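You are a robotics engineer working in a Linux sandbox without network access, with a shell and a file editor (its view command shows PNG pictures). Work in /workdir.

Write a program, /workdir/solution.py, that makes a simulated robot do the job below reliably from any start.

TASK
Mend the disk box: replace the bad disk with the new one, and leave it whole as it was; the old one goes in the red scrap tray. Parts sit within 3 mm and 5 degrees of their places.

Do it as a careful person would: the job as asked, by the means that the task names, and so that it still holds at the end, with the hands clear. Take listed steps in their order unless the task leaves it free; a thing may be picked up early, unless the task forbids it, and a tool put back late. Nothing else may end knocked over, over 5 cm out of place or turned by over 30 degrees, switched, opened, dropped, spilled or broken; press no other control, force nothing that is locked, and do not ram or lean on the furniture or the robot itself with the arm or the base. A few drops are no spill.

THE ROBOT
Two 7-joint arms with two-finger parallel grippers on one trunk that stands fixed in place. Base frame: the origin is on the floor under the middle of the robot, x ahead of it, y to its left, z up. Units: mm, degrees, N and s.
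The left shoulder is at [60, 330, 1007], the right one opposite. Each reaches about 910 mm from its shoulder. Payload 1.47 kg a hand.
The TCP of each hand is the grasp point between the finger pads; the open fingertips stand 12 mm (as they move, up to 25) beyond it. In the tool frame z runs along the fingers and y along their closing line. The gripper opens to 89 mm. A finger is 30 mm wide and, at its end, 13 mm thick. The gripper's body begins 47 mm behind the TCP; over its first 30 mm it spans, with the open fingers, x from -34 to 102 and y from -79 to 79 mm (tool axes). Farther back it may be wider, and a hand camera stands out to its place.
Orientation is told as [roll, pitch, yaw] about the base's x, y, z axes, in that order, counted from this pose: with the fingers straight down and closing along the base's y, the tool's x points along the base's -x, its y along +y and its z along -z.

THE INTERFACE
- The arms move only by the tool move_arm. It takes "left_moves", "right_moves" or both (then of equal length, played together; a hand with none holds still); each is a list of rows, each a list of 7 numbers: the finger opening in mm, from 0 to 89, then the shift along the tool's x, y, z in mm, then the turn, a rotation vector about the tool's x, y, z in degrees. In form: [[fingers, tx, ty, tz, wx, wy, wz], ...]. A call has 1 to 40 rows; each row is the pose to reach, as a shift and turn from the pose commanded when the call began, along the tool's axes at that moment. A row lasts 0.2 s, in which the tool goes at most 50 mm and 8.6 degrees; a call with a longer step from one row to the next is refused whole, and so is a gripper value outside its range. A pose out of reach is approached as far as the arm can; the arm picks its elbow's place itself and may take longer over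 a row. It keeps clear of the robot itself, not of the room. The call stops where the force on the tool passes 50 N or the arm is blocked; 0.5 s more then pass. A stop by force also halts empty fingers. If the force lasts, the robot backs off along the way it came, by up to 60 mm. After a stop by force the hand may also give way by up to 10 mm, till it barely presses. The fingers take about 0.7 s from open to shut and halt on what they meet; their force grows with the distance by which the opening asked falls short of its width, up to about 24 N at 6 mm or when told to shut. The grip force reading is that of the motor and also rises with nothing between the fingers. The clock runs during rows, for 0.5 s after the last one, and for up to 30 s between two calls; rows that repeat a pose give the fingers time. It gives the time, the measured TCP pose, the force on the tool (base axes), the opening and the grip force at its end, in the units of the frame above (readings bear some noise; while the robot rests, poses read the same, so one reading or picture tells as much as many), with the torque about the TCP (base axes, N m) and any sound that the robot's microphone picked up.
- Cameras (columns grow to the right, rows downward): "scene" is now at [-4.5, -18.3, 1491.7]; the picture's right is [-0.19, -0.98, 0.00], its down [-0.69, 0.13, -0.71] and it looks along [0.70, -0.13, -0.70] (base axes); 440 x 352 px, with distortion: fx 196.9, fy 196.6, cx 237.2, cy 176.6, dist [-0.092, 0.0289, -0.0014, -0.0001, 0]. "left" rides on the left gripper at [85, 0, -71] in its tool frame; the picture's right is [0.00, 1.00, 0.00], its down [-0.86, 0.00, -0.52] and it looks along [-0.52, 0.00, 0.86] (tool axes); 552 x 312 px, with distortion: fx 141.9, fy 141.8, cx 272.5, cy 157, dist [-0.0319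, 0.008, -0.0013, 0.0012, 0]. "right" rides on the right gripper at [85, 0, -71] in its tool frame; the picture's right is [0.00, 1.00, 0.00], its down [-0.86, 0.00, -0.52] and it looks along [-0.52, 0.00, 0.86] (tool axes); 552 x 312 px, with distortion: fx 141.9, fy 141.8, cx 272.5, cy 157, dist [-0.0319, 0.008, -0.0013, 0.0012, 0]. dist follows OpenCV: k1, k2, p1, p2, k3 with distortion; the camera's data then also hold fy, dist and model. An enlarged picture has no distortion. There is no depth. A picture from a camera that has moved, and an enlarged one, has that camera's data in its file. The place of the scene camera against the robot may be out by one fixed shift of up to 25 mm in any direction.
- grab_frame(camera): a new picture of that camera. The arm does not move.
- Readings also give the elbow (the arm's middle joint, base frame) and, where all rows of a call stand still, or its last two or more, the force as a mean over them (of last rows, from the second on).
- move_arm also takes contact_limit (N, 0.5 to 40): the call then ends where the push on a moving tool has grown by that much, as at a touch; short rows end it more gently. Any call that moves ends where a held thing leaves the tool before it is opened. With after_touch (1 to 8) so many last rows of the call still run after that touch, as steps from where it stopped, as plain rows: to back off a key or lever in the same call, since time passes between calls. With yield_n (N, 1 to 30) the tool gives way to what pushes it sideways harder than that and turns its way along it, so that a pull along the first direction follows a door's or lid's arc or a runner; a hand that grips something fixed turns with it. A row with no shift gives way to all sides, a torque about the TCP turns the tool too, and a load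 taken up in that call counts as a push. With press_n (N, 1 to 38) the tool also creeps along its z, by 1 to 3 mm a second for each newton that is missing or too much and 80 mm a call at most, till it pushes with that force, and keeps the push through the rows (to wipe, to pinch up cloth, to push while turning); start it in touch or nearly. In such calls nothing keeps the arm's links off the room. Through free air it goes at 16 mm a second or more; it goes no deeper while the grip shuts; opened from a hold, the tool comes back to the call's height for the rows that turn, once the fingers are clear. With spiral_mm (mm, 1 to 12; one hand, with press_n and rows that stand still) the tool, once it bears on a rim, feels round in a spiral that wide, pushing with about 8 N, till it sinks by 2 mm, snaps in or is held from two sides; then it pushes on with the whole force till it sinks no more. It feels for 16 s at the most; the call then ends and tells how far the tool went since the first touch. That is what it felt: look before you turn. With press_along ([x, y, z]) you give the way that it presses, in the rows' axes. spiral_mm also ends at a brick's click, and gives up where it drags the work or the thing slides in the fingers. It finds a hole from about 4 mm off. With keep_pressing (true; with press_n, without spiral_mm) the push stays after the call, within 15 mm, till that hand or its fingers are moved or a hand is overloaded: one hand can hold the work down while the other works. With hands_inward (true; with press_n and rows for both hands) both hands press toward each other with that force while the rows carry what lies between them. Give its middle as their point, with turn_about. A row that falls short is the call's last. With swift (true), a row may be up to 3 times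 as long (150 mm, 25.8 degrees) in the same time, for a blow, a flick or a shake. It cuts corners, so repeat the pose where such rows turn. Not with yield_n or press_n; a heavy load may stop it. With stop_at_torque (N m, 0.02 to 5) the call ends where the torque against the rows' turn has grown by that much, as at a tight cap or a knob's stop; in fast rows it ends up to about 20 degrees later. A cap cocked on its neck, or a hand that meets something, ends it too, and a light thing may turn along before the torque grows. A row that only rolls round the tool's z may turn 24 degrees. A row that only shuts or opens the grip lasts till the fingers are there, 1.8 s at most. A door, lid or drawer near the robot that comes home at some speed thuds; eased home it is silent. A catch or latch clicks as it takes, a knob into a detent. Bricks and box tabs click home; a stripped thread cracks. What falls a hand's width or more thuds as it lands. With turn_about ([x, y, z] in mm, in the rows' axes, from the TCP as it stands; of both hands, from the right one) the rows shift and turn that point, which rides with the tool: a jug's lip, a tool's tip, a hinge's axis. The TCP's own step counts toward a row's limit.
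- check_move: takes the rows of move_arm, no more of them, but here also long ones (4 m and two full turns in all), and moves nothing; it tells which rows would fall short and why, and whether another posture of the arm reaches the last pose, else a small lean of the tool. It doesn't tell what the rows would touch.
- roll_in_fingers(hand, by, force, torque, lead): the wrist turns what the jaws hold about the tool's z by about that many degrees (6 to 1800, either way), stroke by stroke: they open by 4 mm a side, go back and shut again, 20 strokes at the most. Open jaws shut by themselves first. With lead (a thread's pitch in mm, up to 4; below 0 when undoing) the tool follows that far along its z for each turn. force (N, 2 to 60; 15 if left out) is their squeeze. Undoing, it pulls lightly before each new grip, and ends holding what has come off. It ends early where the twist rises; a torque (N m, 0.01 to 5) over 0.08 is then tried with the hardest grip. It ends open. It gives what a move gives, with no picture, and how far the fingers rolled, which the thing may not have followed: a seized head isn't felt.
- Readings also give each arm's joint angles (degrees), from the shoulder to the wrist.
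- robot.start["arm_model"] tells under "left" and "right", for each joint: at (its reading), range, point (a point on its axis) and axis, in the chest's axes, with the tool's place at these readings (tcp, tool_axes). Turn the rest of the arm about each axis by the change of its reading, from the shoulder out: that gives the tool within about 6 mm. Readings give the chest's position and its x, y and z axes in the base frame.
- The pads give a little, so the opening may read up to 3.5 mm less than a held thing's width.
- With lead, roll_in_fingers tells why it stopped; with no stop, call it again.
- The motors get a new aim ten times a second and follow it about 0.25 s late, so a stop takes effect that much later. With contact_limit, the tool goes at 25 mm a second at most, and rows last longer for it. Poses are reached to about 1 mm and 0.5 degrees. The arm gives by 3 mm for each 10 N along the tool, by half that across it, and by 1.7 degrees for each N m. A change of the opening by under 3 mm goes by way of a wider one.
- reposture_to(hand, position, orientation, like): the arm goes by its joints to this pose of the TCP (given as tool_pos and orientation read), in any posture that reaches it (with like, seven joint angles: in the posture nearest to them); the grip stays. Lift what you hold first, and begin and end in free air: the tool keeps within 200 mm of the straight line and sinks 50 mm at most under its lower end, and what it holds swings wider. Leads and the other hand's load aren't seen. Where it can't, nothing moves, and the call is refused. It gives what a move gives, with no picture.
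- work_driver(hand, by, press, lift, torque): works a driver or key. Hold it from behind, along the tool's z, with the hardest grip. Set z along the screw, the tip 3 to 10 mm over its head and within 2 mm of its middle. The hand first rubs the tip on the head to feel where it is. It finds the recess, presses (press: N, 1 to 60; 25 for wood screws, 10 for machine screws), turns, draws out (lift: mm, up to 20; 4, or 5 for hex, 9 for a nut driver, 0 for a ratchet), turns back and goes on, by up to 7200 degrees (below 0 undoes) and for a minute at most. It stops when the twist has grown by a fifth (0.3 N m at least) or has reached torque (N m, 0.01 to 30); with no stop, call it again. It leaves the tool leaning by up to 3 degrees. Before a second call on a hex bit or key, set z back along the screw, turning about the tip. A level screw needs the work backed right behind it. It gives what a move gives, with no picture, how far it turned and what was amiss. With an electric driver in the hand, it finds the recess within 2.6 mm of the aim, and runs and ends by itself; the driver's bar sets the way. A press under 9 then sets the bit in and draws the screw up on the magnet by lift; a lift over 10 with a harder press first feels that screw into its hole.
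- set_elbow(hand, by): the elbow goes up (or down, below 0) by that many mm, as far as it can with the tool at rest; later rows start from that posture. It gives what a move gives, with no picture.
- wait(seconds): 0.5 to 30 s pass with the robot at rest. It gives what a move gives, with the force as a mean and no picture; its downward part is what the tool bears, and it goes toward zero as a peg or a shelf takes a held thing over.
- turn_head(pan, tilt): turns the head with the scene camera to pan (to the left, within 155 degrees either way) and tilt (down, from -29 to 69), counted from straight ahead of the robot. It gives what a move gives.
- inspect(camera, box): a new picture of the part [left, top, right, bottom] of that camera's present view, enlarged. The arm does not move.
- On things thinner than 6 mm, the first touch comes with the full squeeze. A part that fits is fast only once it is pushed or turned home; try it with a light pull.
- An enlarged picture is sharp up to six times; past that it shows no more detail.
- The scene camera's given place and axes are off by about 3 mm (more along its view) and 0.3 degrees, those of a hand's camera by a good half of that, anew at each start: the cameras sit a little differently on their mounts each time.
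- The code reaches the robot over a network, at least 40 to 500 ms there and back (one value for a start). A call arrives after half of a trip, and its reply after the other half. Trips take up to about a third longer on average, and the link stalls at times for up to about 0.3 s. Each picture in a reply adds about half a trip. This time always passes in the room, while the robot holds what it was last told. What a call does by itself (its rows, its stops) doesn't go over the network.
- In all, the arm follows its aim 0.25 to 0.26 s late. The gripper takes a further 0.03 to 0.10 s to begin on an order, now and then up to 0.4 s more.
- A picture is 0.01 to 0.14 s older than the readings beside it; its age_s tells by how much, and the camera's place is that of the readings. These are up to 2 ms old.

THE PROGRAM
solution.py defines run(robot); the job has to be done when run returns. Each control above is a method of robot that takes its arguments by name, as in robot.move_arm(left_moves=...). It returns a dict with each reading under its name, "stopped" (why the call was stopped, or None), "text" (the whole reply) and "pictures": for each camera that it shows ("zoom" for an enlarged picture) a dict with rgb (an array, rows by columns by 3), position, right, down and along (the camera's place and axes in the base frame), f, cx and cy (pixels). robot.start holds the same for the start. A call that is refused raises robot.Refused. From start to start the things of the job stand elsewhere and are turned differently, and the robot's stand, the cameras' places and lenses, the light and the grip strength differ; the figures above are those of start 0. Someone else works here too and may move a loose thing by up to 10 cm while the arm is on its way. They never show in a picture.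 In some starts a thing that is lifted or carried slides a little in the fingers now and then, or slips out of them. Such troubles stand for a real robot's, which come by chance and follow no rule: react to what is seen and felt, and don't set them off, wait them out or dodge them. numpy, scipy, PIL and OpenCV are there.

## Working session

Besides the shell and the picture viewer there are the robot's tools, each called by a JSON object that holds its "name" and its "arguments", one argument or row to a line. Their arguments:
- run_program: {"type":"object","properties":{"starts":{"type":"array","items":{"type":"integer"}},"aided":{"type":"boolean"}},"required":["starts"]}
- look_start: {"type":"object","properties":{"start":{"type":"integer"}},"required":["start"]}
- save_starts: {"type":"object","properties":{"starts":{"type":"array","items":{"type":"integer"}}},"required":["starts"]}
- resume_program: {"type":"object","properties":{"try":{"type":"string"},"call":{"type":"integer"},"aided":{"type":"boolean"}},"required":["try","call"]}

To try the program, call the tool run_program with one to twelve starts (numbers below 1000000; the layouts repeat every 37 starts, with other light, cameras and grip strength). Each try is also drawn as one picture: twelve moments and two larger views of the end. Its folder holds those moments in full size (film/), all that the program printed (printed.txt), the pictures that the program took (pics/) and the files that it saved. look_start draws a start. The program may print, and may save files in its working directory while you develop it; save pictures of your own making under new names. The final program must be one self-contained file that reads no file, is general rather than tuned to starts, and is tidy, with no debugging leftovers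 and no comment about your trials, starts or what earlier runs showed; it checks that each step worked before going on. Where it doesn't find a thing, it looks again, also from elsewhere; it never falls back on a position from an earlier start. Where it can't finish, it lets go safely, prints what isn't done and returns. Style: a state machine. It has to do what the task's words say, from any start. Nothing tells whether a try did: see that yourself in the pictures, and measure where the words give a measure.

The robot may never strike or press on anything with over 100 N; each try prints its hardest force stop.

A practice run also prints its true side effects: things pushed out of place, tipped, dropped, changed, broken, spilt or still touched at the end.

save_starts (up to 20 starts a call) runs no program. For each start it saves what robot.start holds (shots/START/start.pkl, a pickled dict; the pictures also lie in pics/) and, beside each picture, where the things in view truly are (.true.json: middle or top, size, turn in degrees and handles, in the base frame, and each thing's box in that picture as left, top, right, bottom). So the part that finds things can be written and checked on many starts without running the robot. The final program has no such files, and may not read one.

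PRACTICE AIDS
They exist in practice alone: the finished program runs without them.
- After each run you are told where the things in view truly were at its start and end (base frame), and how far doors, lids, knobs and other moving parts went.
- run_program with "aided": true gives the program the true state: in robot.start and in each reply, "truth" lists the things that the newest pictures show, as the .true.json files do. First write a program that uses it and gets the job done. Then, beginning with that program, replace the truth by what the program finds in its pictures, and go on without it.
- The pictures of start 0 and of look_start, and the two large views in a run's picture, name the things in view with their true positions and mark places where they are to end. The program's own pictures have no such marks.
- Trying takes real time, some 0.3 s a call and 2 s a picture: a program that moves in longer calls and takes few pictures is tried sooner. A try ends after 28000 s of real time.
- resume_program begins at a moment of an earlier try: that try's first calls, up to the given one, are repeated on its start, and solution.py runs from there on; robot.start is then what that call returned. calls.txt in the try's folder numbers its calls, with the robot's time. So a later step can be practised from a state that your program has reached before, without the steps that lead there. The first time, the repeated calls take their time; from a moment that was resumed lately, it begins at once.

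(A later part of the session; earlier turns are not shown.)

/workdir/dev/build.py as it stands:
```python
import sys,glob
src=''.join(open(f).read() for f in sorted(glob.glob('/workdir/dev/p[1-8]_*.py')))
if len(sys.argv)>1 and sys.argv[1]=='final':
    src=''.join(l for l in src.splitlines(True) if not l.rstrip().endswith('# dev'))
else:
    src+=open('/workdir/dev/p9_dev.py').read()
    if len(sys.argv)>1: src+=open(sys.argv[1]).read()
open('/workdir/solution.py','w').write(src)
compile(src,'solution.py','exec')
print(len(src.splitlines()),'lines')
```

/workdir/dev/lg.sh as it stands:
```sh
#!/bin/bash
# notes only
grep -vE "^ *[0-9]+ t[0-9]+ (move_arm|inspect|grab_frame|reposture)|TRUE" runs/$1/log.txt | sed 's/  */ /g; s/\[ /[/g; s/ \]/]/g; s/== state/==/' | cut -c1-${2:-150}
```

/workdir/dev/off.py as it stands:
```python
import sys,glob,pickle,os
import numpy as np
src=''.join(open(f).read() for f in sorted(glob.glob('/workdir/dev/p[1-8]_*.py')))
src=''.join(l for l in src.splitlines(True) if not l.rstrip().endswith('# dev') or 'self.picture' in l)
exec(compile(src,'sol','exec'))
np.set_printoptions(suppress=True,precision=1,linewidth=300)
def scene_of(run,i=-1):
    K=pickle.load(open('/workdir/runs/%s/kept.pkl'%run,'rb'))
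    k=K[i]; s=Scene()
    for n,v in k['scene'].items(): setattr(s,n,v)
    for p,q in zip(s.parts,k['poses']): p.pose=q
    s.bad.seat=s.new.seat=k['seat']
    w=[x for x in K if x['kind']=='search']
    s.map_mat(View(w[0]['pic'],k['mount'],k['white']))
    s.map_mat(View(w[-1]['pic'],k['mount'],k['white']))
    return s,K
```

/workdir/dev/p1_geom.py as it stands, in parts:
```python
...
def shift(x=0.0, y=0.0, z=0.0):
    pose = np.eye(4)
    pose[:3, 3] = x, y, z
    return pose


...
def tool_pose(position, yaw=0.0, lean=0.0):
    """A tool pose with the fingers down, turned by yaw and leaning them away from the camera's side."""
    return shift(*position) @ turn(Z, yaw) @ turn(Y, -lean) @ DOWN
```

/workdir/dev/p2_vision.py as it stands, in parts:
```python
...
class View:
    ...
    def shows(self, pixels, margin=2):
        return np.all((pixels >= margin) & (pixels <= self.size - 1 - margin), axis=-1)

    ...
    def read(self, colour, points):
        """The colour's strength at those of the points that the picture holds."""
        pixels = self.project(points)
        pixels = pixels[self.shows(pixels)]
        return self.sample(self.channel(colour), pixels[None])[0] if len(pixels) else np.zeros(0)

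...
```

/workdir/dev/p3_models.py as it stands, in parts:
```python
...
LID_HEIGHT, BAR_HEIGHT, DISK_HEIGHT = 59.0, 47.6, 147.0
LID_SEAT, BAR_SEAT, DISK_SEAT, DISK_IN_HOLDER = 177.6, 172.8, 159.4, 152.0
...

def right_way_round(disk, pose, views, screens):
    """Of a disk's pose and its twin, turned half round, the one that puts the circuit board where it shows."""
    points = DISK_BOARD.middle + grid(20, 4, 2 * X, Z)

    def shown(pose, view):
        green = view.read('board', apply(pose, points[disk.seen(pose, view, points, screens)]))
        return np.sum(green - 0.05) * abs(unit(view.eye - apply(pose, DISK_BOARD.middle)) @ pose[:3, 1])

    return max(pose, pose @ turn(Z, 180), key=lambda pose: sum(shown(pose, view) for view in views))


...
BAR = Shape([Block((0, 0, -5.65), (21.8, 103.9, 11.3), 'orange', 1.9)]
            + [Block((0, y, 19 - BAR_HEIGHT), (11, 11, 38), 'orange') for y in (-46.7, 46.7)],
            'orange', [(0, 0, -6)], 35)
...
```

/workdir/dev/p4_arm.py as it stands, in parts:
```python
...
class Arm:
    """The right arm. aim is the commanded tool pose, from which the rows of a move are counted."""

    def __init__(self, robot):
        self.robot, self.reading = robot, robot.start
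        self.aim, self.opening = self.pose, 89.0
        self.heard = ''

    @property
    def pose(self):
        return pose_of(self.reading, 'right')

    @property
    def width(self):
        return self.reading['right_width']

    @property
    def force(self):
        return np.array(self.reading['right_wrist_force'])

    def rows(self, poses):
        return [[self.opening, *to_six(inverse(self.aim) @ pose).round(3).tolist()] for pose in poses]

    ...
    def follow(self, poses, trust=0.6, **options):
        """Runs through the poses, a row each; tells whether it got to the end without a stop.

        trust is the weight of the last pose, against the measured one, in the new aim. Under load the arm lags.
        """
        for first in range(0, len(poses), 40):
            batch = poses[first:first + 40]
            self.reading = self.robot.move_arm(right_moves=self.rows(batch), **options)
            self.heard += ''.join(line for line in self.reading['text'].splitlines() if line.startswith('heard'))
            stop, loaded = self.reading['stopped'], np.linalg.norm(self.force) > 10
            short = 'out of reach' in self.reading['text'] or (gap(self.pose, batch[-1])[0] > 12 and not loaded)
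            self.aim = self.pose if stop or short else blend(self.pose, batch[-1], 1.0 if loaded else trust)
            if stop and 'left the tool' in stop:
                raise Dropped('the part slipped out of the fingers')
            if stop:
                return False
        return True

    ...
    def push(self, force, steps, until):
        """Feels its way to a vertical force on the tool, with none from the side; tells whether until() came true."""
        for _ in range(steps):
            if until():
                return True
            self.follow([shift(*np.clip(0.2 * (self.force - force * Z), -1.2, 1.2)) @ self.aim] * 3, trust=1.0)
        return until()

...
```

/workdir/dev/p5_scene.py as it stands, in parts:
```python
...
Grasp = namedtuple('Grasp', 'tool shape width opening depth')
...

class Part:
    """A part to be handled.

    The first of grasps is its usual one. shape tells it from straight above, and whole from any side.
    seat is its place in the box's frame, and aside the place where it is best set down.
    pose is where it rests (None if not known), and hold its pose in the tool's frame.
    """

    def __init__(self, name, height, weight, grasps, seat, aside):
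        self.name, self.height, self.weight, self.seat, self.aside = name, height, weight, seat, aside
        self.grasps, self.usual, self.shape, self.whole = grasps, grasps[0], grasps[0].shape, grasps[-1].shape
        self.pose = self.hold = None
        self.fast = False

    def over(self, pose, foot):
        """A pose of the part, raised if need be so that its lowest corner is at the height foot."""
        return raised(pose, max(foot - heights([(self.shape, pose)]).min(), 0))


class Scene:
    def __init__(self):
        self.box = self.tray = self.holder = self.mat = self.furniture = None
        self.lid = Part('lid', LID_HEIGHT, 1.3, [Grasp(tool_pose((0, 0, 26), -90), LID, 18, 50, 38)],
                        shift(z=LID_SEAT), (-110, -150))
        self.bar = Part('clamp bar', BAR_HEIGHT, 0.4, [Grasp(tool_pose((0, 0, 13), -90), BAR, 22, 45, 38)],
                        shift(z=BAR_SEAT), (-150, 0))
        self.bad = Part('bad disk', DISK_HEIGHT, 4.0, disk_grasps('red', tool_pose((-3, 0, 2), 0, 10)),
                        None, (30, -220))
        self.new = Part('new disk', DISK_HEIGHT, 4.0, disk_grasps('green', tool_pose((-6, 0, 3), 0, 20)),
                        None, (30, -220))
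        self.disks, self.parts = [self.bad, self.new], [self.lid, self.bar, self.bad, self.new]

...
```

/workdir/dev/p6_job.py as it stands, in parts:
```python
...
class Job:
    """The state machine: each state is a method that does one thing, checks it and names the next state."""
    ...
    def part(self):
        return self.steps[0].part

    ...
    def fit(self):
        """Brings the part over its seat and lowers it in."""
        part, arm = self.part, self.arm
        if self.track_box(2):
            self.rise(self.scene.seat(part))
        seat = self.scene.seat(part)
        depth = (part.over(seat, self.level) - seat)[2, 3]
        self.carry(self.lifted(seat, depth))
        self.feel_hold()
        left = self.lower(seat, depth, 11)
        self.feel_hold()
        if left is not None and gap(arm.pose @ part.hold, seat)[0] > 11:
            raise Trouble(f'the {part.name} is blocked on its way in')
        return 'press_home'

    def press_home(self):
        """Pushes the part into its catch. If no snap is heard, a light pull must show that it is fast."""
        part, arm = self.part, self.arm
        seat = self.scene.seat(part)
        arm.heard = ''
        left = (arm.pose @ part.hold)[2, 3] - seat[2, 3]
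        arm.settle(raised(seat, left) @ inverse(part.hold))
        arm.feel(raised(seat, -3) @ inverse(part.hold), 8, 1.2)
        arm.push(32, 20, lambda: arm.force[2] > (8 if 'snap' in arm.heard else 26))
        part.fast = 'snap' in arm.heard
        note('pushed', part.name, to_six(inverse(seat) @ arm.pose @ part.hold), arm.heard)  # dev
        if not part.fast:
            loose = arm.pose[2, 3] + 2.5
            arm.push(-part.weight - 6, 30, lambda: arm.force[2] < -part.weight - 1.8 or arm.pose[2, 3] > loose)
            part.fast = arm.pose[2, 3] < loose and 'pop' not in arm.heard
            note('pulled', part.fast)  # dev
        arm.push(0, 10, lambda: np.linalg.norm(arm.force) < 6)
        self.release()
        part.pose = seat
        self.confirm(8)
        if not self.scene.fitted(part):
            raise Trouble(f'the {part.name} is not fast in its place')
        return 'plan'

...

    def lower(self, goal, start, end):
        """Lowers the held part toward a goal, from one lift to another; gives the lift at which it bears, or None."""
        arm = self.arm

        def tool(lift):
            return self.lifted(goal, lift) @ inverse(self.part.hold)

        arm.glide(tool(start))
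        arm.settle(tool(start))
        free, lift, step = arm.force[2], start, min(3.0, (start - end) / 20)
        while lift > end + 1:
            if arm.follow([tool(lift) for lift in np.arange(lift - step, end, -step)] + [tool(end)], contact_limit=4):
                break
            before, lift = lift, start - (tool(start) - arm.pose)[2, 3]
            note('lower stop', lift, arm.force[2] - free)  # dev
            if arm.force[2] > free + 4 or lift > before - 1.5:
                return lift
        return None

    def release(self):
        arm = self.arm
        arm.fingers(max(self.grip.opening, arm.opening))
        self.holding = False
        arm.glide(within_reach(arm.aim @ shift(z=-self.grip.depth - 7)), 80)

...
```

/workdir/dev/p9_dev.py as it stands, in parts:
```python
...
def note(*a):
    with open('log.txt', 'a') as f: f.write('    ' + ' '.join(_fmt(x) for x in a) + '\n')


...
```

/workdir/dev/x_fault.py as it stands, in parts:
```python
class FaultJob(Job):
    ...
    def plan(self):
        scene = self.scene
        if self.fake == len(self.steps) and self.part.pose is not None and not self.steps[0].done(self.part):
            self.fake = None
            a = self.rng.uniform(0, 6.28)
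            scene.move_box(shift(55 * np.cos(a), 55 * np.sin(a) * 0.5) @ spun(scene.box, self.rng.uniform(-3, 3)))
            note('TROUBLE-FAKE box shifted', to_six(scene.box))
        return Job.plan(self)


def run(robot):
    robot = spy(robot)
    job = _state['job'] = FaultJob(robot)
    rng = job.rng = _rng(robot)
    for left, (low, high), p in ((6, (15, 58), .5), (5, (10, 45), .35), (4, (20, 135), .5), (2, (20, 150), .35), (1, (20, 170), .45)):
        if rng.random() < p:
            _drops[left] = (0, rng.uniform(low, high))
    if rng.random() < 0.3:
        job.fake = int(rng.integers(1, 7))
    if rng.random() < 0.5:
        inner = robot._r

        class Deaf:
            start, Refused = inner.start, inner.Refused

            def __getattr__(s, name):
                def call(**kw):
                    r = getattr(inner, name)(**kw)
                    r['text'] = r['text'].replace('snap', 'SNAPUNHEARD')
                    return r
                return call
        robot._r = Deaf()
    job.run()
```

```bash
cd /workdir; f() { sed -E 's/ j\[[^]]*\]//; s/move_arm //; s/ +/ /g; s/stopped in row ([0-9]+).*(heard.*)/STOP\1 \2/; s/stopped in row ([0-9]+).*/STOP\1/' | cut -c1-130; }; awk '/state fit clamp bar/{p=1} p{print} /pushed clamp/{if(p)exit}' runs/022_start120/log.txt | grep -v "inspect" | f | head -32; echo; grep -n -B12 -A6 "SNAPUNHEARD" runs/022_start120/log.txt | sed -n '/^8[0-9][0-9]/p' | f | head -40
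```

```text
 == state fit clamp bar
 track box False [-0.3 -0.1 0. 0. 0. -0.2] 0.95
261 t505 n10 [674.8, -231.4, 974.7] [0.1, -0.1, -90.2] F[-0.1, -0.2, -0.3] w21.9 
 TRUE orange clamp bar [675.0, -231.0, 940.0] yaw -90.0 tilt 0
 hold clamp bar [-0. -0.1 0.6 0.1 0.4 0.3] 0.95 0.95
263 t507 n3 [675.2, -230.5, 975.1] [0.1, -0.4, -89.9] F[-1.1, 0.3, 0.1] w21.9 
264 t512 n20 cl4 [675.2, -230.3, 935.4] [0.0, -0.4, -89.9] F[0.4, 0.2, 0.1] w21.9 
 TRUE orange clamp bar [675.0, -230.0, 900.0] yaw -90.0 tilt 0
 hold clamp bar [0.2 0. 0.8 0.1 0.2 0.3] 0.95 0.95
 == state press_home clamp bar
266 t516 n12 cl8 [675.1, -230.6, 924.4] [0.1, -0.3, -89.9] F[-2.5, -0.9, 4.2] w21.9 
 TRUE orange clamp bar [675.0, -231.0, 889.0] yaw -90.0 tilt 0
267 t517 n3 [675.0, -230.7, 924.5] [0.2, -0.3, -90.0] F[0.1, 0.2, 6.2] w21.9 
268 t518 n3 [675.0, -230.7, 924.5] [0.2, -0.3, -90.0] F[-0.8, -0.8, 6.2] w21.9 
269 t519 n3 [675.0, -230.7, 924.4] [0.3, -0.2, -90.0] F[-0.9, 0.8, 7.2] w21.9 
270 t521 n3 [675.0, -230.7, 924.4] [0.2, -0.3, -90.0] F[-1.4, -0.7, 9.2] w21.9 
271 t522 n3 [675.0, -230.7, 924.4] [0.3, -0.2, -90.0] F[-1.1, -0.4, 11.8] w21.9 
272 t523 n3 [675.0, -230.7, 924.4] [0.3, -0.1, -90.0] F[-2.5, -0.2, 13.0] w21.9 
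273 t524 n3 [675.0, -230.7, 924.4] [0.4, -0.1, -90.0] F[-0.8, -0.5, 13.7] w21.9 
274 t526 n3 [674.9, -230.7, 924.4] [0.4, -0.1, -90.0] F[-1.2, -1.1, 15.2] w21.9 
275 t527 n3 [675.0, -230.7, 924.4] [0.4, -0.1, -90.0] F[-1.0, -0.7, 17.5] w21.9 
276 t528 n3 [675.0, -230.7, 924.4] [0.4, -0.1, -90.0] F[-2.5, -2.0, 17.8] w21.9 
277 t530 n3 [674.9, -230.7, 924.4] [0.6, -0.1, -90.0] F[-0.4, 0.6, 20.4] w21.9 
 TRUE orange clamp bar [675.0, -231.0, 889.0] yaw -90.0 tilt 1
278 t531 n3 [674.9, -230.7, 924.4] [0.6, -0.1, -90.0] F[-0.4, 0.0, 21.8] w21.9 
279 t532 n3 [674.9, -230.7, 924.4] [0.6, -0.1, -90.0] F[-1.2, 0.1, 21.4] w21.9 
 TRUE orange clamp bar [675.0, -231.0, 889.0] yaw -90.0 tilt 0
280 t533 n3 [674.9, -230.7, 924.4] [0.6, -0.1, -90.0] F[-2.2, -0.9, 23.6] w21.9 
281 t535 n3 [674.9, -230.7, 924.4] [0.6, -0.1, -90.0] F[-1.4, -0.1, 26.0] w21.9 
 TRUE orange clamp bar [675.0, -231.0, 889.0] yaw -90.0 tilt 1
282 t536 n3 [674.9, -230.8, 924.4] [0.6, -0.1, -90.0] F[-2.7, 0.3, 28.4] w21.9 
 pushed clamp bar [ 0.1 -0. -0.2 0.1 -0.5 -0.1] 

800-509 t841 n2 [674.6, -230.4, 923.5] [0.3, -0.5, -90.3] F[0.0, -0.6, -0.3] w44.8 
801-510 t842 n3 [674.6, -230.3, 924.5] [0.2, -0.4, -90.2] F[0.1, -0.5, 2.8] w22.0 
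802- == state press_home clamp bar
803:511 t844 n3 cl8 [674.7, -230.3, 924.3] [0.2, -0.4, -90.2] F[-0.8, 0.3, 5.5] w22.0 heard: SNAPUNHEARD
804-512 t845 n3 [674.5, -230.3, 924.4] [0.4, -0.3, -90.2] F[-1.0, 0.0, 8.0] w22.0 heard: pop
805-513 t846 n3 [674.7, -230.3, 924.3] [0.2, -0.3, -90.2] F[-2.3, -0.8, 9.2] w22.0 
806-514 t847 n3 [674.6, -230.3, 924.4] [0.4, -0.3, -90.2] F[-1.7, -1.1, 10.2] w22.0 
807-515 t848 n3 [674.6, -230.4, 924.3] [0.4, -0.2, -90.2] F[-2.6, -1.6, 11.4] w22.0 
808-516 t850 n3 [674.6, -230.4, 924.3] [0.5, -0.1, -90.2] F[-1.9, 0.1, 13.1] w22.0 
809- TRUE orange clamp bar [675.0, -230.0, 890.0] yaw -90.0 tilt 0
811- TRUE orange clamp bar [675.0, -230.0, 890.0] yaw -90.0 tilt 1
812-518 t852 n3 [674.6, -230.4, 924.3] [0.5, -0.1, -90.2] F[-3.4, -0.8, 17.1] w22.0 
813- TRUE orange clamp bar [675.0, -230.0, 890.0] yaw -90.0 tilt 0
814-519 t854 n3 [674.5, -230.4, 924.4] [0.6, -0.1, -90.2] F[-1.5, -1.9, 17.4] w22.0 
815- TRUE orange clamp bar [675.0, -230.0, 890.0] yaw -90.0 tilt 1
816-520 t855 n3 [674.5, -230.4, 924.4] [0.7, -0.1, -90.2] F[-0.8, -0.5, 18.0] w22.0 
817-521 t856 n3 [674.4, -230.4, 924.4] [0.8, -0.1, -90.2] F[0.0, -0.2, 20.6] w22.0 
818-522 t857 n3 [674.4, -230.4, 924.4] [0.8, -0.1, -90.2] F[-0.3, -0.8, 21.8] w22.0 
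819-523 t859 n3 [674.5, -230.4, 924.3] [0.6, -0.1, -90.2] F[-2.4, -0.8, 23.2] w22.0 
820-524 t860 n3 [674.4, -230.4, 924.4] [0.9, -0.1, -90.2] F[-0.3, -0.3, 24.1] w22.0 
821-525 t861 n3 [674.4, -230.4, 924.4] [0.9, -0.1, -90.2] F[-1.2, -0.2, 24.5] w22.0 
822-526 t862 n3 [674.4, -230.4, 924.4] [0.9, -0.1, -90.2] F[-1.6, 0.4, 26.4] w22.0 
823: pushed clamp bar [-0.3 -0. -0.1 0.3 -0.7 0. ] heard: SNAPUNHEARDheard: pop
824-527 t864 n3 [674.4, -230.4, 924.4] [0.9, -0.1, -90.2] F[-2.7, 0.3, 26.6] w22.0 
825-528 t865 n3 [674.3, -230.4, 924.5] [1.1, -0.1, -90.2] F[0.6, 0.2, 24.7] w22.0 
826-529 t866 n3 [674.3, -230.4, 924.5] [1.1, -0.1, -90.2] F[2.4, 0.4, 22.0] w22.0 
827-530 t868 n3 [674.4, -230.4, 924.4] [0.9, -0.1, -90.2] F[1.0, 0.5, 21.0] w22.0 
828-531 t869 n3 [674.4, -230.4, 924.4] [0.8, -0.1, -90.2] F[0.2, 0.5, 21.5] w22.0 
829-532 t870 n3 [674.4, -230.4, 924.4] [0.8, -0.1, -90.2] F[1.5, 0.3, 17.7] w22.0 
```

```bash
cd /workdir; grep -h "pushed clamp" runs/01[89]*/log.txt runs/02[02]*/log.txt | sed -E 's/ +/ /g' | cut -c18-70 | paste - - | head -30
```

```text
 [-0.2 0.3 -0.8 0.3 -0.2 0. ] heard: snap	 [-0.2 0.4 -0.8 -0.2 0.2 -0.1] heard: snap
 [-0.4 -0.1 -0.5 0.1 -0.1 0. ] heard: snap	 [-0.4 -0.1 -0.4 0.2 -0. 0. ] heard: snap
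 [-0.2 -0.1 -0.8 0.1 -0. -0.1] heard: snap	 [ 0.1 -0. -0.2 0.1 -0.5 -0.1] 
 [-0.7 0. -0. 0.1 -0.7 -0.1] 	 [-0.5 -0. 0. -0. -0.5 -0.1] 
 [ 0.4 0. 0. 0.1 -0.4 -0.1] 	 [ 0.3 0.1 -0. -0. -0.5 -0. ] 
 [-0.3 -0. -0.1 0.3 -0.7 0. ] heard: SNAPUNHEARDheard	 [ 0.1 0. -0.1 0.1 -0.6 0.1] 
 [-0.2 0. -0. 0.1 -0.4 -0. ] 	 [ 0.1 -0.1 0. 0.1 -0.5 -0. ] 
 [-0.6 -0.4 -0.7 -0. -1.1 -0.2] heard: SNAPUNHEARD	 [-0.4 0.2 -1.6 0.2 -1.5 -0. ] heard: SNAPUNHEARD
 [ 0.1 -0.6 -0.5 0.3 -0. 0.2] heard: snap	 [-0.3 -0.3 -0.9 0.3 0. 0. ] heard: snap
 [-0.4 -0.7 -0.7 0.4 -1.2 0.1] heard: SNAPUNHEARD	 [-0.1 -0.5 -0.2 0. -0. 0.2] heard: snap
```

```bash
cd /workdir; python3 - <<'EOF'
import glob,re
for d in sorted(glob.glob('runs/01[89]_*')+glob.glob('runs/02[02]_*')):
    L=open(d+'/log.txt').read().splitlines()
    bz=None;out=[];z=None;fz=None
    for l in L:
        m=re.match(r'\s+box \[\s*(\S+)\s+(\S+)\s+(\S+)',l)
        if m: bz=m[3]
        m=re.match(r' *\d+ t\d+ move_arm.*?\[(.*?)\] \[.*?\] F\[(.*?)\]',l)
        if m: z=m[1].split(',')[2]; fz=m[2].split(',')[2]
        if 'snap' in l.lower() and 'move_arm' in l and z and float(z)>920 and float(z)<932 : out.append('snap@%s F%s'%(z,fz))
        if 'pushed clamp' in l: out.append('end%s'%z)
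    print(d[5:],bz,out[:3])
EOF
```

```text
018_start148 740.3 []
018_start149 740.4 []
018_start150 740. []
018_start151 739.8 []
018_start152 739.8 []
018_start153 740.6 []
018_start154 740.4 []
018_start155 739.1 []
018_start156 740.2 []
018_start157 740.3 []
018_start158 739.5 []
018_start159 739.8 []
019_start185 739.7 []
019_start186 739.4 []
019_start187 738.8 []
019_start188 740. []
019_start189 740.6 []
019_start190 739.7 []
019_start191 739.9 []
019_start192 738.9 []
019_start193 739.3 []
019_start194 739.8 []
019_start195 740.3 []
019_start196 740.2 []
020_start112 739.3 ['snap@ 924.9 F 2.3', 'end 924.9']
020_start113 740.2 ['snap@ 925.7 F 5.7', 'end 925.7']
020_start114 739.3 ['snap@ 924.6 F 2.8', 'end 924.6']
022_start115 739.9 []
022_start116 739.3 ['snap@ 927.9 F 3.8', 'end 927.9']
022_start117 739.5 ['snap@ 925.3 F 5.2', 'end 925.3']
022_start118 740.3 []
022_start119 739.1 []
022_start120 738. ['end 924.4', 'end 924.7', 'end 924.4']
022_start121 739.7 ['snap@ 925.8 F 4.0', 'end 925.5']
022_start122 739.9 ['snap@ 926.2 F 2.9', 'end 925.2']
022_start228 739.7 ['snap@ 924.7 F 0.8', 'end 924.7']
022_start229 740.4 ['snap@ 926.0 F 3.0', 'end 926.0']
022_start230 739.6 ['snap@ 925.6 F 3.7', 'end 925.3']
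022_start231 739.8 ['snap@ 924.5 F 0.4', 'end 924.5']
```

```bash
cd /workdir; f() { sed -E 's/ j\[[^]]*\]//; s/move_arm //; s/ +/ /g; s/stopped in row ([0-9]+).*(heard.*)/STOP\1 \2/; s/stopped in row ([0-9]+).*/STOP\1/' | cut -c1-140; }; dev/lg.sh 022_start120 150 | awk '/FORCED DROP bad/{p=1} p{print} /== grasp bad/{if(p)exit}'; echo; awk '/state fit new disk/{p=1} p{print} /TROUBLE/{if(p)exit}' runs/022_start230/log.txt | grep -v inspect | f;  awk '/state fit new disk/{n++} n==2{print} /state press/{if(n==2)exit}' runs/022_start230/log.txt | grep -v inspect | f
```

```text
 FORCED DROP bad disk [-0.1 -0.2 103.2]
 TROUBLE the part slipped out of the fingers
 == plan bad disk
 == locate bad disk
 track box False [-0.4 -0.4 0. 0. 0. -0.2] 0.94
 search bad disk (([6.7 -24.7 147. 0. 0. -0.], 0.51))
 survey bad disk [1.2 -23.8 158.6 -0.2 0.7 -179.9] 0.95
 surveyed [1.2 -23.8 158.6 -0.2 0.7 -179.9]
 == plan bad disk
 tray [-11.6 159.7 0. 0. 0. 0.9] 0.56
 room 5.56 goal [43.4 160.5 151. 0. 0. -89.1]
 == plan_rescue bad disk
 rescue 6 1
 TROUBLE the bad disk lies where the fingers cannot take it
 == plan bad disk
 == locate bad disk
 track box False [-0.5 -0.5 0. 0. 0. -0.2] 0.91
 search bad disk (([-2.4 -24.6 159.4 0. 0. -0.], 0.54))
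 survey bad disk [0.9 -24. 159.1 0.3 0.1 0.1] 0.95
 surveyed [0.9 -24. 159.1 0.2 0.1 0.1]
 == plan bad disk
 tray [-12.1 159.9 0. 0. 0. 1.1] 0.55
 room 5.75 goal [42.8 161. 151. 0. 0. -88.9]
 == grasp bad disk

 == state fit new disk
 TRUE new disk [725.0, -316.0, 963.0] yaw -90.0 tilt 0
 track box False [ 0.2 -0.3 0. 0. 0. -0.2] 0.97
109 t224 n9 [668.2, -204.5, 1040.2] [0.0, -20.1, 0.1] F[0.4, -0.1, -4.1] w19.9 
 TRUE new disk [674.0, -204.0, 964.0] yaw -90.0 tilt 0
 TRUE new disk [674.0, -205.0, 964.0] yaw -90.0 tilt 0
 hold new disk [-0.3 -0.3 0.2 -0. 0.2 -0.1] 0.94 0.94
111 t226 n3 [669.3, -204.0, 1038.7] [0.0, -20.1, 0.1] F[-1.0, -0.2, -4.6] w19.9 
 TRUE new disk [675.0, -204.0, 963.0] yaw -90.0 tilt 0
112 t227 n2 [668.3, -204.1, 1039.3] [0.0, -20.0, -0.4] F[-0.2, 0.4, -4.8] w19.9 
 TRUE new disk [674.0, -204.0, 963.0] yaw -90.0 tilt 0
113 t236 n40 cl4 [668.5, -203.9, 931.7] [-0.1, -20.3, -0.3] F[0.4, 0.6, -4.1] w19.9 STOP38
 TRUE new disk [675.0, -204.0, 856.0] yaw -90.0 tilt 0
 lower stop 29.65 0.70
114 t237 n7 cl4 [668.6, -203.6, 924.6] [-0.1, -20.2, -0.1] F[-0.7, 0.0, -3.7] w19.9 STOP5
 TRUE new disk [675.0, -204.0, 849.0] yaw -90.0 tilt 0
 lower stop 22.55 1.10
115 t238 n4 cl4 [668.5, -204.3, 923.8] [-0.1, -20.4, -0.1] F[1.3, -0.6, -3.3] w19.9 STOP2
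 TRUE new disk [675.0, -205.0, 848.0] yaw -90.0 tilt 0
 lower stop 21.75 1.50
 hold new disk [-0.2 0. 0.1 -0. -0. -0. ] 0.94 0.94
 TROUBLE the new disk is blocked on its way in
 == state fit new disk
 track box False [ 0.1 -0.3 0. 0. 0. -0.2] 0.97
149 t308 n9 [669.9, -204.0, 1040.0] [0.0, -20.1, 0.0] F[0.2, -0.1, -4.5] w19.9 
 TRUE new disk [675.0, -204.0, 964.0] yaw -90.0 tilt 0
 TRUE new disk [675.0, -204.0, 963.0] yaw -90.0 tilt 0
 hold new disk [0.7 0.5 0.7 0.1 0.2 0. ] 0.93 0.93
151 t310 n3 [669.6, -204.8, 1040.4] [0.0, -20.0, 0.0] F[-0.4, 1.1, -3.3] w19.9 
 TRUE new disk [675.0, -205.0, 964.0] yaw -90.0 tilt 0
152 t318 n40 cl4 [669.5, -204.3, 919.2] [-0.1, -20.3, -0.4] F[-0.6, -1.2, -4.0] w19.9 
 TRUE new disk [675.0, -204.0, 843.0] yaw -90.0 tilt 0
153 t320 n3 cl4 [669.2, -204.7, 913.7] [0.0, -20.3, 0.0] F[0.0, 0.5, -4.6] w19.9 
 TRUE new disk [674.0, -205.0, 837.0] yaw -90.0 tilt 0
 hold new disk [-0.1 0.2 0.1 0.1 0.3 -0. ] 0.94 0.94
 == state press_home new disk
```

```bash
cd /workdir/dev; cat > ed.py <<'EOF'
def sub(f,a,b):
    f='/workdir/dev/'+f
    s=open(f).read(); assert s.count(a)==1,(f,a,s.count(a)); open(f,'w').write(s.replace(a,b))
EOF
python3 - <<'EOF'
from ed import sub
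sub('p5_scene.py','''class Part:
''','''def bar_grasps():
    """The usual grasp, so shallow that the fingertips keep off the disks, then one leaning out over either end."""
    tools = [tool_pose((0, 0, 15.5), -90), tool_pose((0, 30, 8), -90, 35), tool_pose((0, -30, 8), -90, -35)]
    return [Grasp(tool, BAR, 22, 45, 38) for tool in tools]


class Part:
''')
sub('p5_scene.py','''Part('clamp bar', BAR_HEIGHT, 0.4, [Grasp(tool_pose((0, 0, 13), -90), BAR, 22, 45, 38)],
                        shift(z=BAR_SEAT), (-150, 0))''','''Part('clamp bar', BAR_HEIGHT, 0.4, bar_grasps(), shift(z=BAR_SEAT), (-150, 0))''')
sub('p3_models.py','''def right_way_round(disk, pose, views, screens):
    """Of a disk's pose and its twin, turned half round, the one that puts the circuit board where it shows."""
''','''def right_way_round(disk, pose, views, screens):
    """Of a disk's pose and its twin, turned half round, the one that puts the circuit board where it shows.

    Where it shows in neither, it is on the left, as in the holder and in the box.
    """
''')
sub('p3_models.py','''key=lambda pose: sum(shown(pose, view) for view in views))''','''key=lambda pose: sum(shown(pose, view) for view in views) + pose[1, 1])''')
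sub('p4_arm.py','''    def rows(self, poses):''','''    @property
    def snapped(self):
        """Whether a catch was heard to take, and not to let go since."""
        return self.heard.rfind('snap') > self.heard.rfind('pop')

    def rows(self, poses):''')
sub('p6_job.py','''        arm.push(32, 20, lambda: arm.force[2] > (8 if 'snap' in arm.heard else 26))
        part.fast = 'snap' in arm.heard
''','''        arm.push(32, 20, lambda: arm.force[2] > (8 if arm.snapped else 26))
        held = arm.snapped
''')
sub('p6_job.py','''        if not part.fast:
            loose = arm.pose[2, 3] + 2.5
            arm.push(-part.weight - 6, 30, lambda: arm.force[2] < -part.weight - 1.8 or arm.pose[2, 3] > loose)
            part.fast = arm.pose[2, 3] < loose and 'pop' not in arm.heard
            note('pulled', part.fast)  # dev
        arm.push(0, 10, lambda: np.linalg.norm(arm.force) < 6)
        self.release()
        part.pose = seat
''','''        arm.heard = ''
        if not held:
            loose = arm.pose[2, 3] + 2.5
            arm.push(-part.weight - 6, 30, lambda: arm.force[2] < -part.weight - 1.8 or arm.pose[2, 3] > loose)
            held = arm.pose[2, 3] < loose
            note('pulled', held)  # dev
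        arm.push(0, 10, lambda: np.linalg.norm(arm.force) < 6)
        self.release()
        part.pose, part.fast = seat, held and 'pop' not in arm.heard
''')
sub('p6_job.py','''left = self.lower(seat, depth, 11)''','''left = self.lower(seat, depth, 11, 7)''')
sub('p6_job.py','''    def lower(self, goal, start, end):''','''    def lower(self, goal, start, end, limit=4):''')
sub('p6_job.py','''            if arm.follow([tool(lift) for lift in np.arange(lift - step, end, -step)] + [tool(end)], contact_limit=4):
''','''            if arm.follow([tool(lift) for lift in [*np.arange(lift - step, end, -step), end]], contact_limit=limit):
''')
sub('p6_job.py','''arm.force[2] > free + 4 or''','''arm.force[2] > free + limit or''')
EOF
python3 - <<'EOF'
from off import *
for g in bar_grasps(): print(g.tool[:3,3], g.tool[:3,2])
EOF
grep -h "heard" ../runs/022_start22[89]/log.txt | grep -v pushed | sed -E 's/ j\[[^]]*\]//; s/move_arm //; s/ +/ /g; s/stopped in row ([0-9]+).*(heard.*)/STOP\1 \2/' | cut -c1-120
```

```text
[ 0.   0.  15.5] [ 0. -0. -1.]
[ 0. 30.  8.] [ 0.  -0.6 -0.8]
[  0. -30.   8.] [-0.   0.6 -0.8]
 28 t74 n5 cl25 [674.7, -181.5, 957.1] [-0.2, -0.1, -89.5] F[-0.3, 0.2, -1.4] w17.9 heard: pop
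 94 t216 n5 cl25 [674.9, -180.2, 939.5] [0.1, -0.1, -89.8] F[0.4, -0.7, -0.3] w22.4 heard: pop
121 t270 n5 cl25 [672.5, -205.1, 913.7] [0.1, -10.1, 0.2] F[-0.6, 1.1, -4.0] w19.8 heard: pop
185 t419 n3 [669.5, -204.3, 902.2] [0.2, -20.4, 0.3] F[-1.0, -1.2, 3.2] w20.1 heard: snap
210 t473 n12 cl8 [675.2, -181.0, 924.7] [-0.3, 0.2, -89.6] F[0.5, 0.7, 0.8] w22.0 heard: snap | stopped in row 12 (right
266 t588 n3 [674.7, -180.1, 951.1] [0.3, 0.2, -89.7] F[-1.9, -1.1, 13.5] w18.0 heard: snap
 28 t64 n5 cl25 [674.1, -182.5, 958.9] [0.0, 0.0, -90.4] F[0.3, -0.1, -1.6] w18.1 heard: pop
 51 t106 n5 cl25 [675.7, -180.4, 941.4] [0.2, -0.1, -90.1] F[0.7, 0.1, -0.4] w22.4 heard: pop
 78 t149 n3 [672.6, -204.2, 901.1] [0.0, -10.0, 0.2] F[-0.6, 0.8, -0.1] w20.1 heard: pop
104 t192 n3 [672.3, -204.6, 902.4] [0.1, -9.9, -0.1] F[-1.4, 0.1, -0.2] w19.8 heard: snap
105 t194 n5 cl25 [672.2, -205.1, 915.1] [0.1, -9.9, -0.1] F[0.4, -0.3, -3.3] w19.8 heard: pop
129 t234 n3 [671.7, -204.3, 902.5] [-0.2, -10.4, -0.2] F[-0.9, 1.1, -0.1] w19.9 heard: snap
130 t235 n5 cl25 [672.3, -204.4, 914.1] [-0.1, -10.1, -0.3] F[-0.5, 0.2, -4.3] w19.9 heard: pop
170 t320 n3 [669.5, -204.8, 902.8] [0.1, -20.3, 0.2] F[0.6, -1.4, 3.2] w19.8 heard: snap
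198 t368 n12 cl8 [674.9, -181.1, 926.0] [-0.3, -0.2, -90.2] F[1.6, -2.7, 3.0] w21.9 heard: snap
235 t424 n3 [674.8, -180.9, 944.2] [0.7, 0.0, -89.9] F[-0.9, 0.0, 12.6] w17.9 heard: snap
```

```bash
cd /workdir/dev; python3 - <<'EOF'
from ed import sub
sub('x_fault.py','''(2, (20, 150), .35)''','''(2, (20, 70), .25), (3, (20, 135), .3)''')
sub('x_fault.py','''        return Job.plan(self)
''','''        state = Job.plan(self)
        if state == 'grasp' and len(self.steps) == 2 and self.crowd:
            self.crowd = False
            scene.bar.grasps = scene.bar.grasps[1:][::int(self.rng.choice([1, -1]))]
            return 'plan_rescue'
        return state
''')
sub('x_fault.py','''    if rng.random() < 0.3:
        job.fake''','''    job.crowd = rng.random() < 0.4
    if rng.random() < 0.3:
        job.fake''')
sub('x_fault.py','''    if rng.random() < 0.5:
        inner''','''    if rng.random() < 0.3:
        inner''')
EOF
python3 build.py x_fault.py
```

```text
1520 lines
```

{"name": "run_program", "arguments": {
  "starts": [120,232,233,259,260,261,262,263,264,265,266,267],
  "aided": true
}}

```text
start 120: the program ran to its end; ended at 371 s after 189 calls; force stops 0; side effects: none; picture: runs/023_start120/film.png
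truly, at the start (base frame, mm): new disk middle [725.0, -365.0, 818.0], turned -90.0 degrees; disk box lid middle [675.0, -230.0, 897.0], turned -90.0 degrees; scrap tray top [665.0, -72.0, 744.0], turned -90.0 degrees
truly, at the end (base frame, mm): new disk middle [675.0, -254.0, 826.0], turned -90.0 degrees; disk box lid middle [675.0, -230.0, 897.0], turned -90.0 degrees; bad disk middle [664.0, -72.0, 754.0], turned 7.0 degrees; scrap tray top [665.0, -72.0, 744.0], turned -90.0 degrees; disk box middle [675.0, -230.0, 806.0], turned -90.0 degrees
The disk box is mended.

start 232: the program ran to its end; ended at 668 s after 311 calls; force stops 0; side effects: none; picture: runs/023_start232/film.png
truly, at the start (base frame, mm): new disk middle [725.0, -415.0, 818.0], turned -90.0 degrees; disk box lid middle [675.0, -280.0, 897.0], turned -90.0 degrees; scrap tray top [665.0, -122.0, 744.0], turned -90.0 degrees; green lead middle [625.0, 8.0, 743.0]; yellow lead middle [625.0, 100.0, 743.0]; disk box middle [675.0, -280.0, 806.0], turned -90.0 degrees; purple lead middle [625.0, 194.0, 743.0]
truly, at the end (base frame, mm): good disk middle [675.0, -256.0, 826.0], turned -90.0 degrees; new disk middle [675.0, -304.0, 826.0], turned -90.0 degrees; orange clamp bar middle [655.0, 62.0, 764.0], turned -91.0 degrees; disk box lid middle [569.0, -430.0, 778.0], turned -90.0 degrees; bad disk middle [663.0, -120.0, 754.0], turned 7.0 degrees; scrap tray top [666.0, -122.0, 744.0], turned -90.0 degrees; disk box middle [675.0, -280.0, 806.0], turned -90.0 degrees
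Trouble in trying to take off the lid: the part slipped out of the fingers.
Trouble in trying to take off the clamp bar: the part slipped out of the fingers.
Trouble in trying to put the clamp bar back: the arm fell short of its aim.
Trouble in trying to put the clamp bar back: the arm fell short of its aim.
Trouble in trying to put the clamp bar back: the arm fell short of its aim.
Trouble in trying to put the clamp bar back: the arm fell short of its aim.
Trouble in trying to put the clamp bar back: the arm fell short of its aim.
Trouble in trying to put the clamp bar back: the arm fell short of its aim.
Trouble in trying to put the clamp bar back: the arm fell short of its aim.
Trouble in trying to put the clamp bar back: the arm fell short of its aim.
Trouble in trying to put the clamp bar back: the arm fell short of its aim.
Not done: put the clamp bar back, put the lid back.

start 233: the program ran to its end; ended at 498 s after 261 calls; force stops 0; side effects: none; picture: runs/023_start233/film.png
truly, at the start (base frame, mm): new disk middle [725.0, -365.0, 818.0], turned -90.0 degrees; disk box lid middle [675.0, -230.0, 897.0], turned -90.0 degrees; scrap tray top [665.0, -72.0, 744.0], turned -90.0 degrees; green lead middle [625.0, 58.0, 743.0]
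truly, at the end (base frame, mm): new disk middle [675.0, -254.0, 826.0], turned -90.0 degrees; disk box lid middle [675.0, -230.0, 897.0], turned -90.0 degrees; bad disk middle [670.0, -73.0, 754.0], turned 11.0 degrees; scrap tray top [665.0, -72.0, 744.0], turned -90.0 degrees; disk box middle [675.0, -230.0, 806.0], turned -90.0 degrees
Trouble in trying to take off the lid: the part slipped out of the fingers.
Trouble in trying to put the bad disk in the scrap tray: the bad disk is not where it was.
Trouble in trying to put the lid back: the part slipped out of the fingers.
The disk box is mended.

start 259: the program ran to its end; ended at 604 s after 281 calls; force stops 0; side effects: none; picture: runs/023_start259/film.png
truly, at the start (base frame, mm): new disk middle [725.0, -315.0, 818.0], turned -90.0 degrees; disk box lid middle [675.0, -180.0, 897.0], turned -90.0 degrees; scrap tray top [665.0, -22.0, 744.0], turned -90.0 degrees; disk box middle [675.0, -180.0, 806.0], turned -90.0 degrees; green lead middle [625.0, 108.0, 743.0]; yellow lead middle [625.0, 200.0, 743.0]
truly, at the end (base frame, mm): good disk middle [675.0, -156.0, 826.0], turned -90.0 degrees; new disk middle [760.0, -315.0, 831.0], turned -90.0 degrees; orange clamp bar middle [524.0, -180.0, 764.0], turned -90.0 degrees; disk box lid middle [579.0, -339.0, 778.0], turned -97.0 degrees; bad disk middle [669.0, -22.0, 754.0], turned 8.0 degrees; scrap tray top [665.0, -22.0, 744.0], turned -90.0 degrees; disk box middle [675.0, -180.0, 806.0], turned -90.0 degrees
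Trouble in trying to take off the lid: the part slipped out of the fingers.
Trouble in trying to take off the lid: the part slipped out of the fingers.
Trouble in trying to take off the clamp bar: the clamp bar is not where it was.
Trouble in trying to put the bad disk in the scrap tray: the part slipped out of the fingers.
Trouble in trying to fit the new disk: the part slipped out of the fingers.
Trouble in trying to fit the new disk: the new disk lies where the fingers cannot take it.
Trouble in trying to fit the new disk: the new disk lies where the fingers cannot take it.
Trouble in trying to fit the new disk: the new disk is not where it was.
Trouble in trying to fit the new disk: the new disk is not where it was.
Not done: fit the new disk, put the clamp bar back, put the lid back.

start 260: the program ran to its end; ended at 406 s after 212 calls; force stops 0; side effects: none; picture: runs/023_start260/film.png
truly, at the start (base frame, mm): new disk middle [775.0, -365.0, 818.0], turned -90.0 degrees; disk box lid middle [725.0, -230.0, 897.0], turned -90.0 degrees; scrap tray top [715.0, -72.0, 744.0], turned -90.0 degrees
truly, at the end (base frame, mm): new disk middle [725.0, -254.0, 826.0], turned -90.0 degrees; disk box lid middle [725.0, -230.0, 897.0], turned -91.0 degrees; bad disk middle [716.0, -72.0, 754.0], turned 8.0 degrees; scrap tray top [715.0, -72.0, 744.0], turned -90.0 degrees; disk box middle [725.0, -230.0, 806.0], turned -90.0 degrees
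Trouble in trying to put the lid back: the part slipped out of the fingers.
The disk box is mended.

start 261: the program ran to its end; ended at 542 s after 334 calls; force stops 0; side effects: none; picture: runs/023_start261/film.png
truly, at the start (base frame, mm): new disk middle [725.0, -365.0, 818.0], turned -90.0 degrees; disk box lid middle [675.0, -230.0, 897.0], turned -90.0 degrees; scrap tray top [665.0, -72.0, 744.0], turned -90.0 degrees
truly, at the end (base frame, mm): new disk middle [674.0, -255.0, 826.0], turned -90.0 degrees; disk box lid middle [674.0, -231.0, 897.0], turned -90.0 degrees; bad disk middle [666.0, -70.0, 754.0], turned 6.0 degrees; scrap tray top [666.0, -72.0, 744.0], turned -90.0 degrees; disk box middle [674.0, -231.0, 806.0], turned -90.0 degrees
Trouble in trying to take off the clamp bar: the part slipped out of the fingers.
Trouble in trying to put the bad disk in the scrap tray: the part slipped out of the fingers.
The disk box is mended.

start 262: the program ran to its end; ended at 670 s after 339 calls; force stops 0; side effects: none; picture: runs/023_start262/film.png
truly, at the start (base frame, mm): new disk middle [725.0, -315.0, 818.0], turned -90.0 degrees; disk box lid middle [675.0, -180.0, 897.0], turned -90.0 degrees; scrap tray top [665.0, -22.0, 744.0], turned -90.0 degrees; green lead middle [625.0, 108.0, 743.0]; red scrap tray middle [665.0, -22.0, 760.0], turned -90.0 degrees
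truly, at the end (base frame, mm): good disk middle [675.0, -157.0, 826.0], turned -90.0 degrees; new disk middle [675.0, -205.0, 826.0], turned -90.0 degrees; orange clamp bar middle [578.0, 160.0, 764.0], turned -90.0 degrees; disk box lid middle [570.0, -330.0, 778.0], turned -90.0 degrees; bad disk middle [662.0, -22.0, 754.0], turned 7.0 degrees; scrap tray top [665.0, -22.0, 744.0], turned -90.0 degrees; disk box middle [675.0, -181.0, 806.0], turned -90.0 degrees
Trouble in trying to take off the lid: the part slipped out of the fingers.
Trouble in trying to take off the clamp bar: the part slipped out of the fingers.
Trouble in trying to put the bad disk in the scrap tray: the part slipped out of the fingers.
Trouble in trying to put the clamp bar back: the arm fell short of its aim.
Trouble in trying to put the clamp bar back: the arm fell short of its aim.
Trouble in trying to put the clamp bar back: the arm fell short of its aim.
Trouble in trying to put the clamp bar back: the arm fell short of its aim.
Trouble in trying to put the clamp bar back: the arm fell short of its aim.
Trouble in trying to put the clamp bar back: the arm fell short of its aim.
Trouble in trying to put the clamp bar back: the arm fell short of its aim.
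Trouble in trying to put the clamp bar back: the arm fell short of its aim.
Trouble in trying to put the clamp bar back: the arm fell short of its aim.
Not done: put the clamp bar back, put the lid back.

start 263: the program ran to its end; ended at 730 s after 330 calls; force stops 0; side effects: none; picture: runs/023_start263/film.png
truly, at the start (base frame, mm): new disk middle [725.0, -315.0, 818.0], turned -90.0 degrees; disk box lid middle [675.0, -180.0, 897.0], turned -90.0 degrees; scrap tray top [665.0, -22.0, 744.0], turned -90.0 degrees; disk box middle [675.0, -180.0, 806.0], turned -90.0 degrees
truly, at the end (base frame, mm): good disk middle [675.0, -156.0, 826.0], turned -90.0 degrees; new disk middle [675.0, -204.0, 826.0], turned -90.0 degrees; orange clamp bar middle [580.0, 164.0, 764.0], turned -89.0 degrees; disk box lid middle [569.0, -331.0, 778.0], turned -90.0 degrees; bad disk middle [664.0, -20.0, 754.0], turned 5.0 degrees; scrap tray top [665.0, -22.0, 744.0], turned -90.0 degrees; disk box middle [675.0, -180.0, 806.0], turned -90.0 degrees
Trouble in trying to take off the lid: the part slipped out of the fingers.
Trouble in trying to put the bad disk in the scrap tray: the part slipped out of the fingers.
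Trouble in trying to put the clamp bar back: the arm fell short of its aim.
Trouble in trying to put the clamp bar back: the arm fell short of its aim.
Trouble in trying to put the clamp bar back: the arm fell short of its aim.
Trouble in trying to put the clamp bar back: the arm fell short of its aim.
Trouble in trying to put the clamp bar back: the arm fell short of its aim.
Trouble in trying to put the clamp bar back: the arm fell short of its aim.
Trouble in trying to put the clamp bar back: the arm fell short of its aim.
Trouble in trying to put the clamp bar back: the arm fell short of its aim.
Trouble in trying to put the clamp bar back: the arm fell short of its aim.
Not done: put the clamp bar back, put the lid back.

start 264: the program ran to its end; ended at 553 s after 265 calls; force stops 0; side effects: none; picture: runs/023_start264/film.png
truly, at the start (base frame, mm): new disk middle [725.0, -365.0, 818.0], turned -90.0 degrees; disk box lid middle [675.0, -230.0, 897.0], turned -90.0 degrees; scrap tray top [665.0, -72.0, 744.0], turned -90.0 degrees; green lead middle [625.0, 58.0, 743.0]; disk box middle [675.0, -230.0, 806.0], turned -90.0 degrees; yellow lead middle [625.0, 150.0, 743.0]
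truly, at the end (base frame, mm): new disk middle [675.0, -254.0, 826.0], turned -90.0 degrees; disk box lid middle [675.0, -230.0, 897.0], turned -90.0 degrees; bad disk middle [666.0, -70.0, 754.0], turned 6.0 degrees; scrap tray top [665.0, -72.0, 744.0], turned -90.0 degrees; disk box middle [675.0, -230.0, 806.0], turned -90.0 degrees
Trouble in trying to put the clamp bar back: the part slipped out of the fingers.
Trouble in trying to put the lid back: the lid is not where it was.
Trouble in trying to put the lid back: the part slipped out of the fingers.
The disk box is mended.

start 265: the program ran to its end; ended at 474 s after 284 calls; force stops 0; side effects: none; picture: runs/023_start265/film.png
truly, at the start (base frame, mm): new disk middle [725.0, -315.0, 818.0], turned -90.0 degrees; disk box lid middle [675.0, -180.0, 897.0], turned -90.0 degrees; scrap tray top [665.0, -22.0, 744.0], turned -90.0 degrees; green lead middle [625.0, 108.0, 743.0]
truly, at the end (base frame, mm): new disk middle [675.0, -204.0, 826.0], turned -90.0 degrees; disk box lid middle [675.0, -180.0, 897.0], turned -90.0 degrees; bad disk middle [662.0, -22.0, 754.0], turned 8.0 degrees; scrap tray top [665.0, -22.0, 744.0], turned -90.0 degrees; disk box middle [675.0, -180.0, 806.0], turned -90.0 degrees
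The disk box is mended.

start 266: the program ran to its end; ended at 526 s after 257 calls; force stops 0; side effects: none; picture: runs/023_start266/film.png
truly, at the start (base frame, mm): new disk middle [725.0, -315.0, 818.0], turned -90.0 degrees; disk box lid middle [675.0, -180.0, 897.0], turned -90.0 degrees; scrap tray top [665.0, -22.0, 744.0], turned -90.0 degrees; disk box middle [675.0, -180.0, 806.0], turned -90.0 degrees
truly, at the end (base frame, mm): new disk middle [675.0, -204.0, 826.0], turned -90.0 degrees; disk box lid middle [675.0, -180.0, 897.0], turned -90.0 degrees; bad disk middle [665.0, -21.0, 754.0], turned 8.0 degrees; scrap tray top [665.0, -22.0, 744.0], turned -90.0 degrees; disk box middle [675.0, -180.0, 806.0], turned -90.0 degrees
Trouble in trying to put the clamp bar back: the part slipped out of the fingers.
Trouble in trying to put the lid back: the part slipped out of the fingers.
The disk box is mended.

start 267: the program ran to its end; ended at 540 s after 297 calls; force stops 0; side effects: none; picture: runs/023_start267/film.png
truly, at the start (base frame, mm): new disk middle [725.0, -315.0, 818.0], turned -90.0 degrees; disk box lid middle [675.0, -180.0, 897.0], turned -90.0 degrees; scrap tray top [665.0, -22.0, 744.0], turned -90.0 degrees; disk box middle [675.0, -180.0, 806.0], turned -90.0 degrees; green lead middle [625.0, 108.0, 743.0]; yellow lead middle [625.0, 200.0, 743.0]
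truly, at the end (base frame, mm): good disk middle [675.0, -156.0, 826.0], turned -90.0 degrees; new disk middle [675.0, -204.0, 826.0], turned -91.0 degrees; orange clamp bar middle [673.0, 165.0, 764.0], turned -91.0 degrees; disk box lid middle [569.0, -330.0, 778.0], turned -90.0 degrees; bad disk middle [660.0, -21.0, 754.0], turned 5.0 degrees; scrap tray top [665.0, -22.0, 744.0], turned -90.0 degrees; disk box middle [675.0, -180.0, 806.0], turned -90.0 degrees
Trouble in trying to take off the lid: the part slipped out of the fingers.
Trouble in trying to take off the clamp bar: the part slipped out of the fingers.
Trouble in trying to put the clamp bar back: the arm fell short of its aim.
Trouble in trying to put the clamp bar back: the arm fell short of its aim.
Trouble in trying to put the clamp bar back: the arm fell short of its aim.
Trouble in trying to put the clamp bar back: the arm fell short of its aim.
Trouble in trying to put the clamp bar back: the arm fell short of its aim.
Trouble in trying to put the clamp bar back: the arm fell short of its aim.
Trouble in trying to put the clamp bar back: the arm fell short of its aim.
Trouble in trying to put the clamp bar back: the arm fell short of its aim.
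Trouble in trying to put the clamp bar back: the arm fell short of its aim.
Not done: put the clamp bar back, put the lid back.
```

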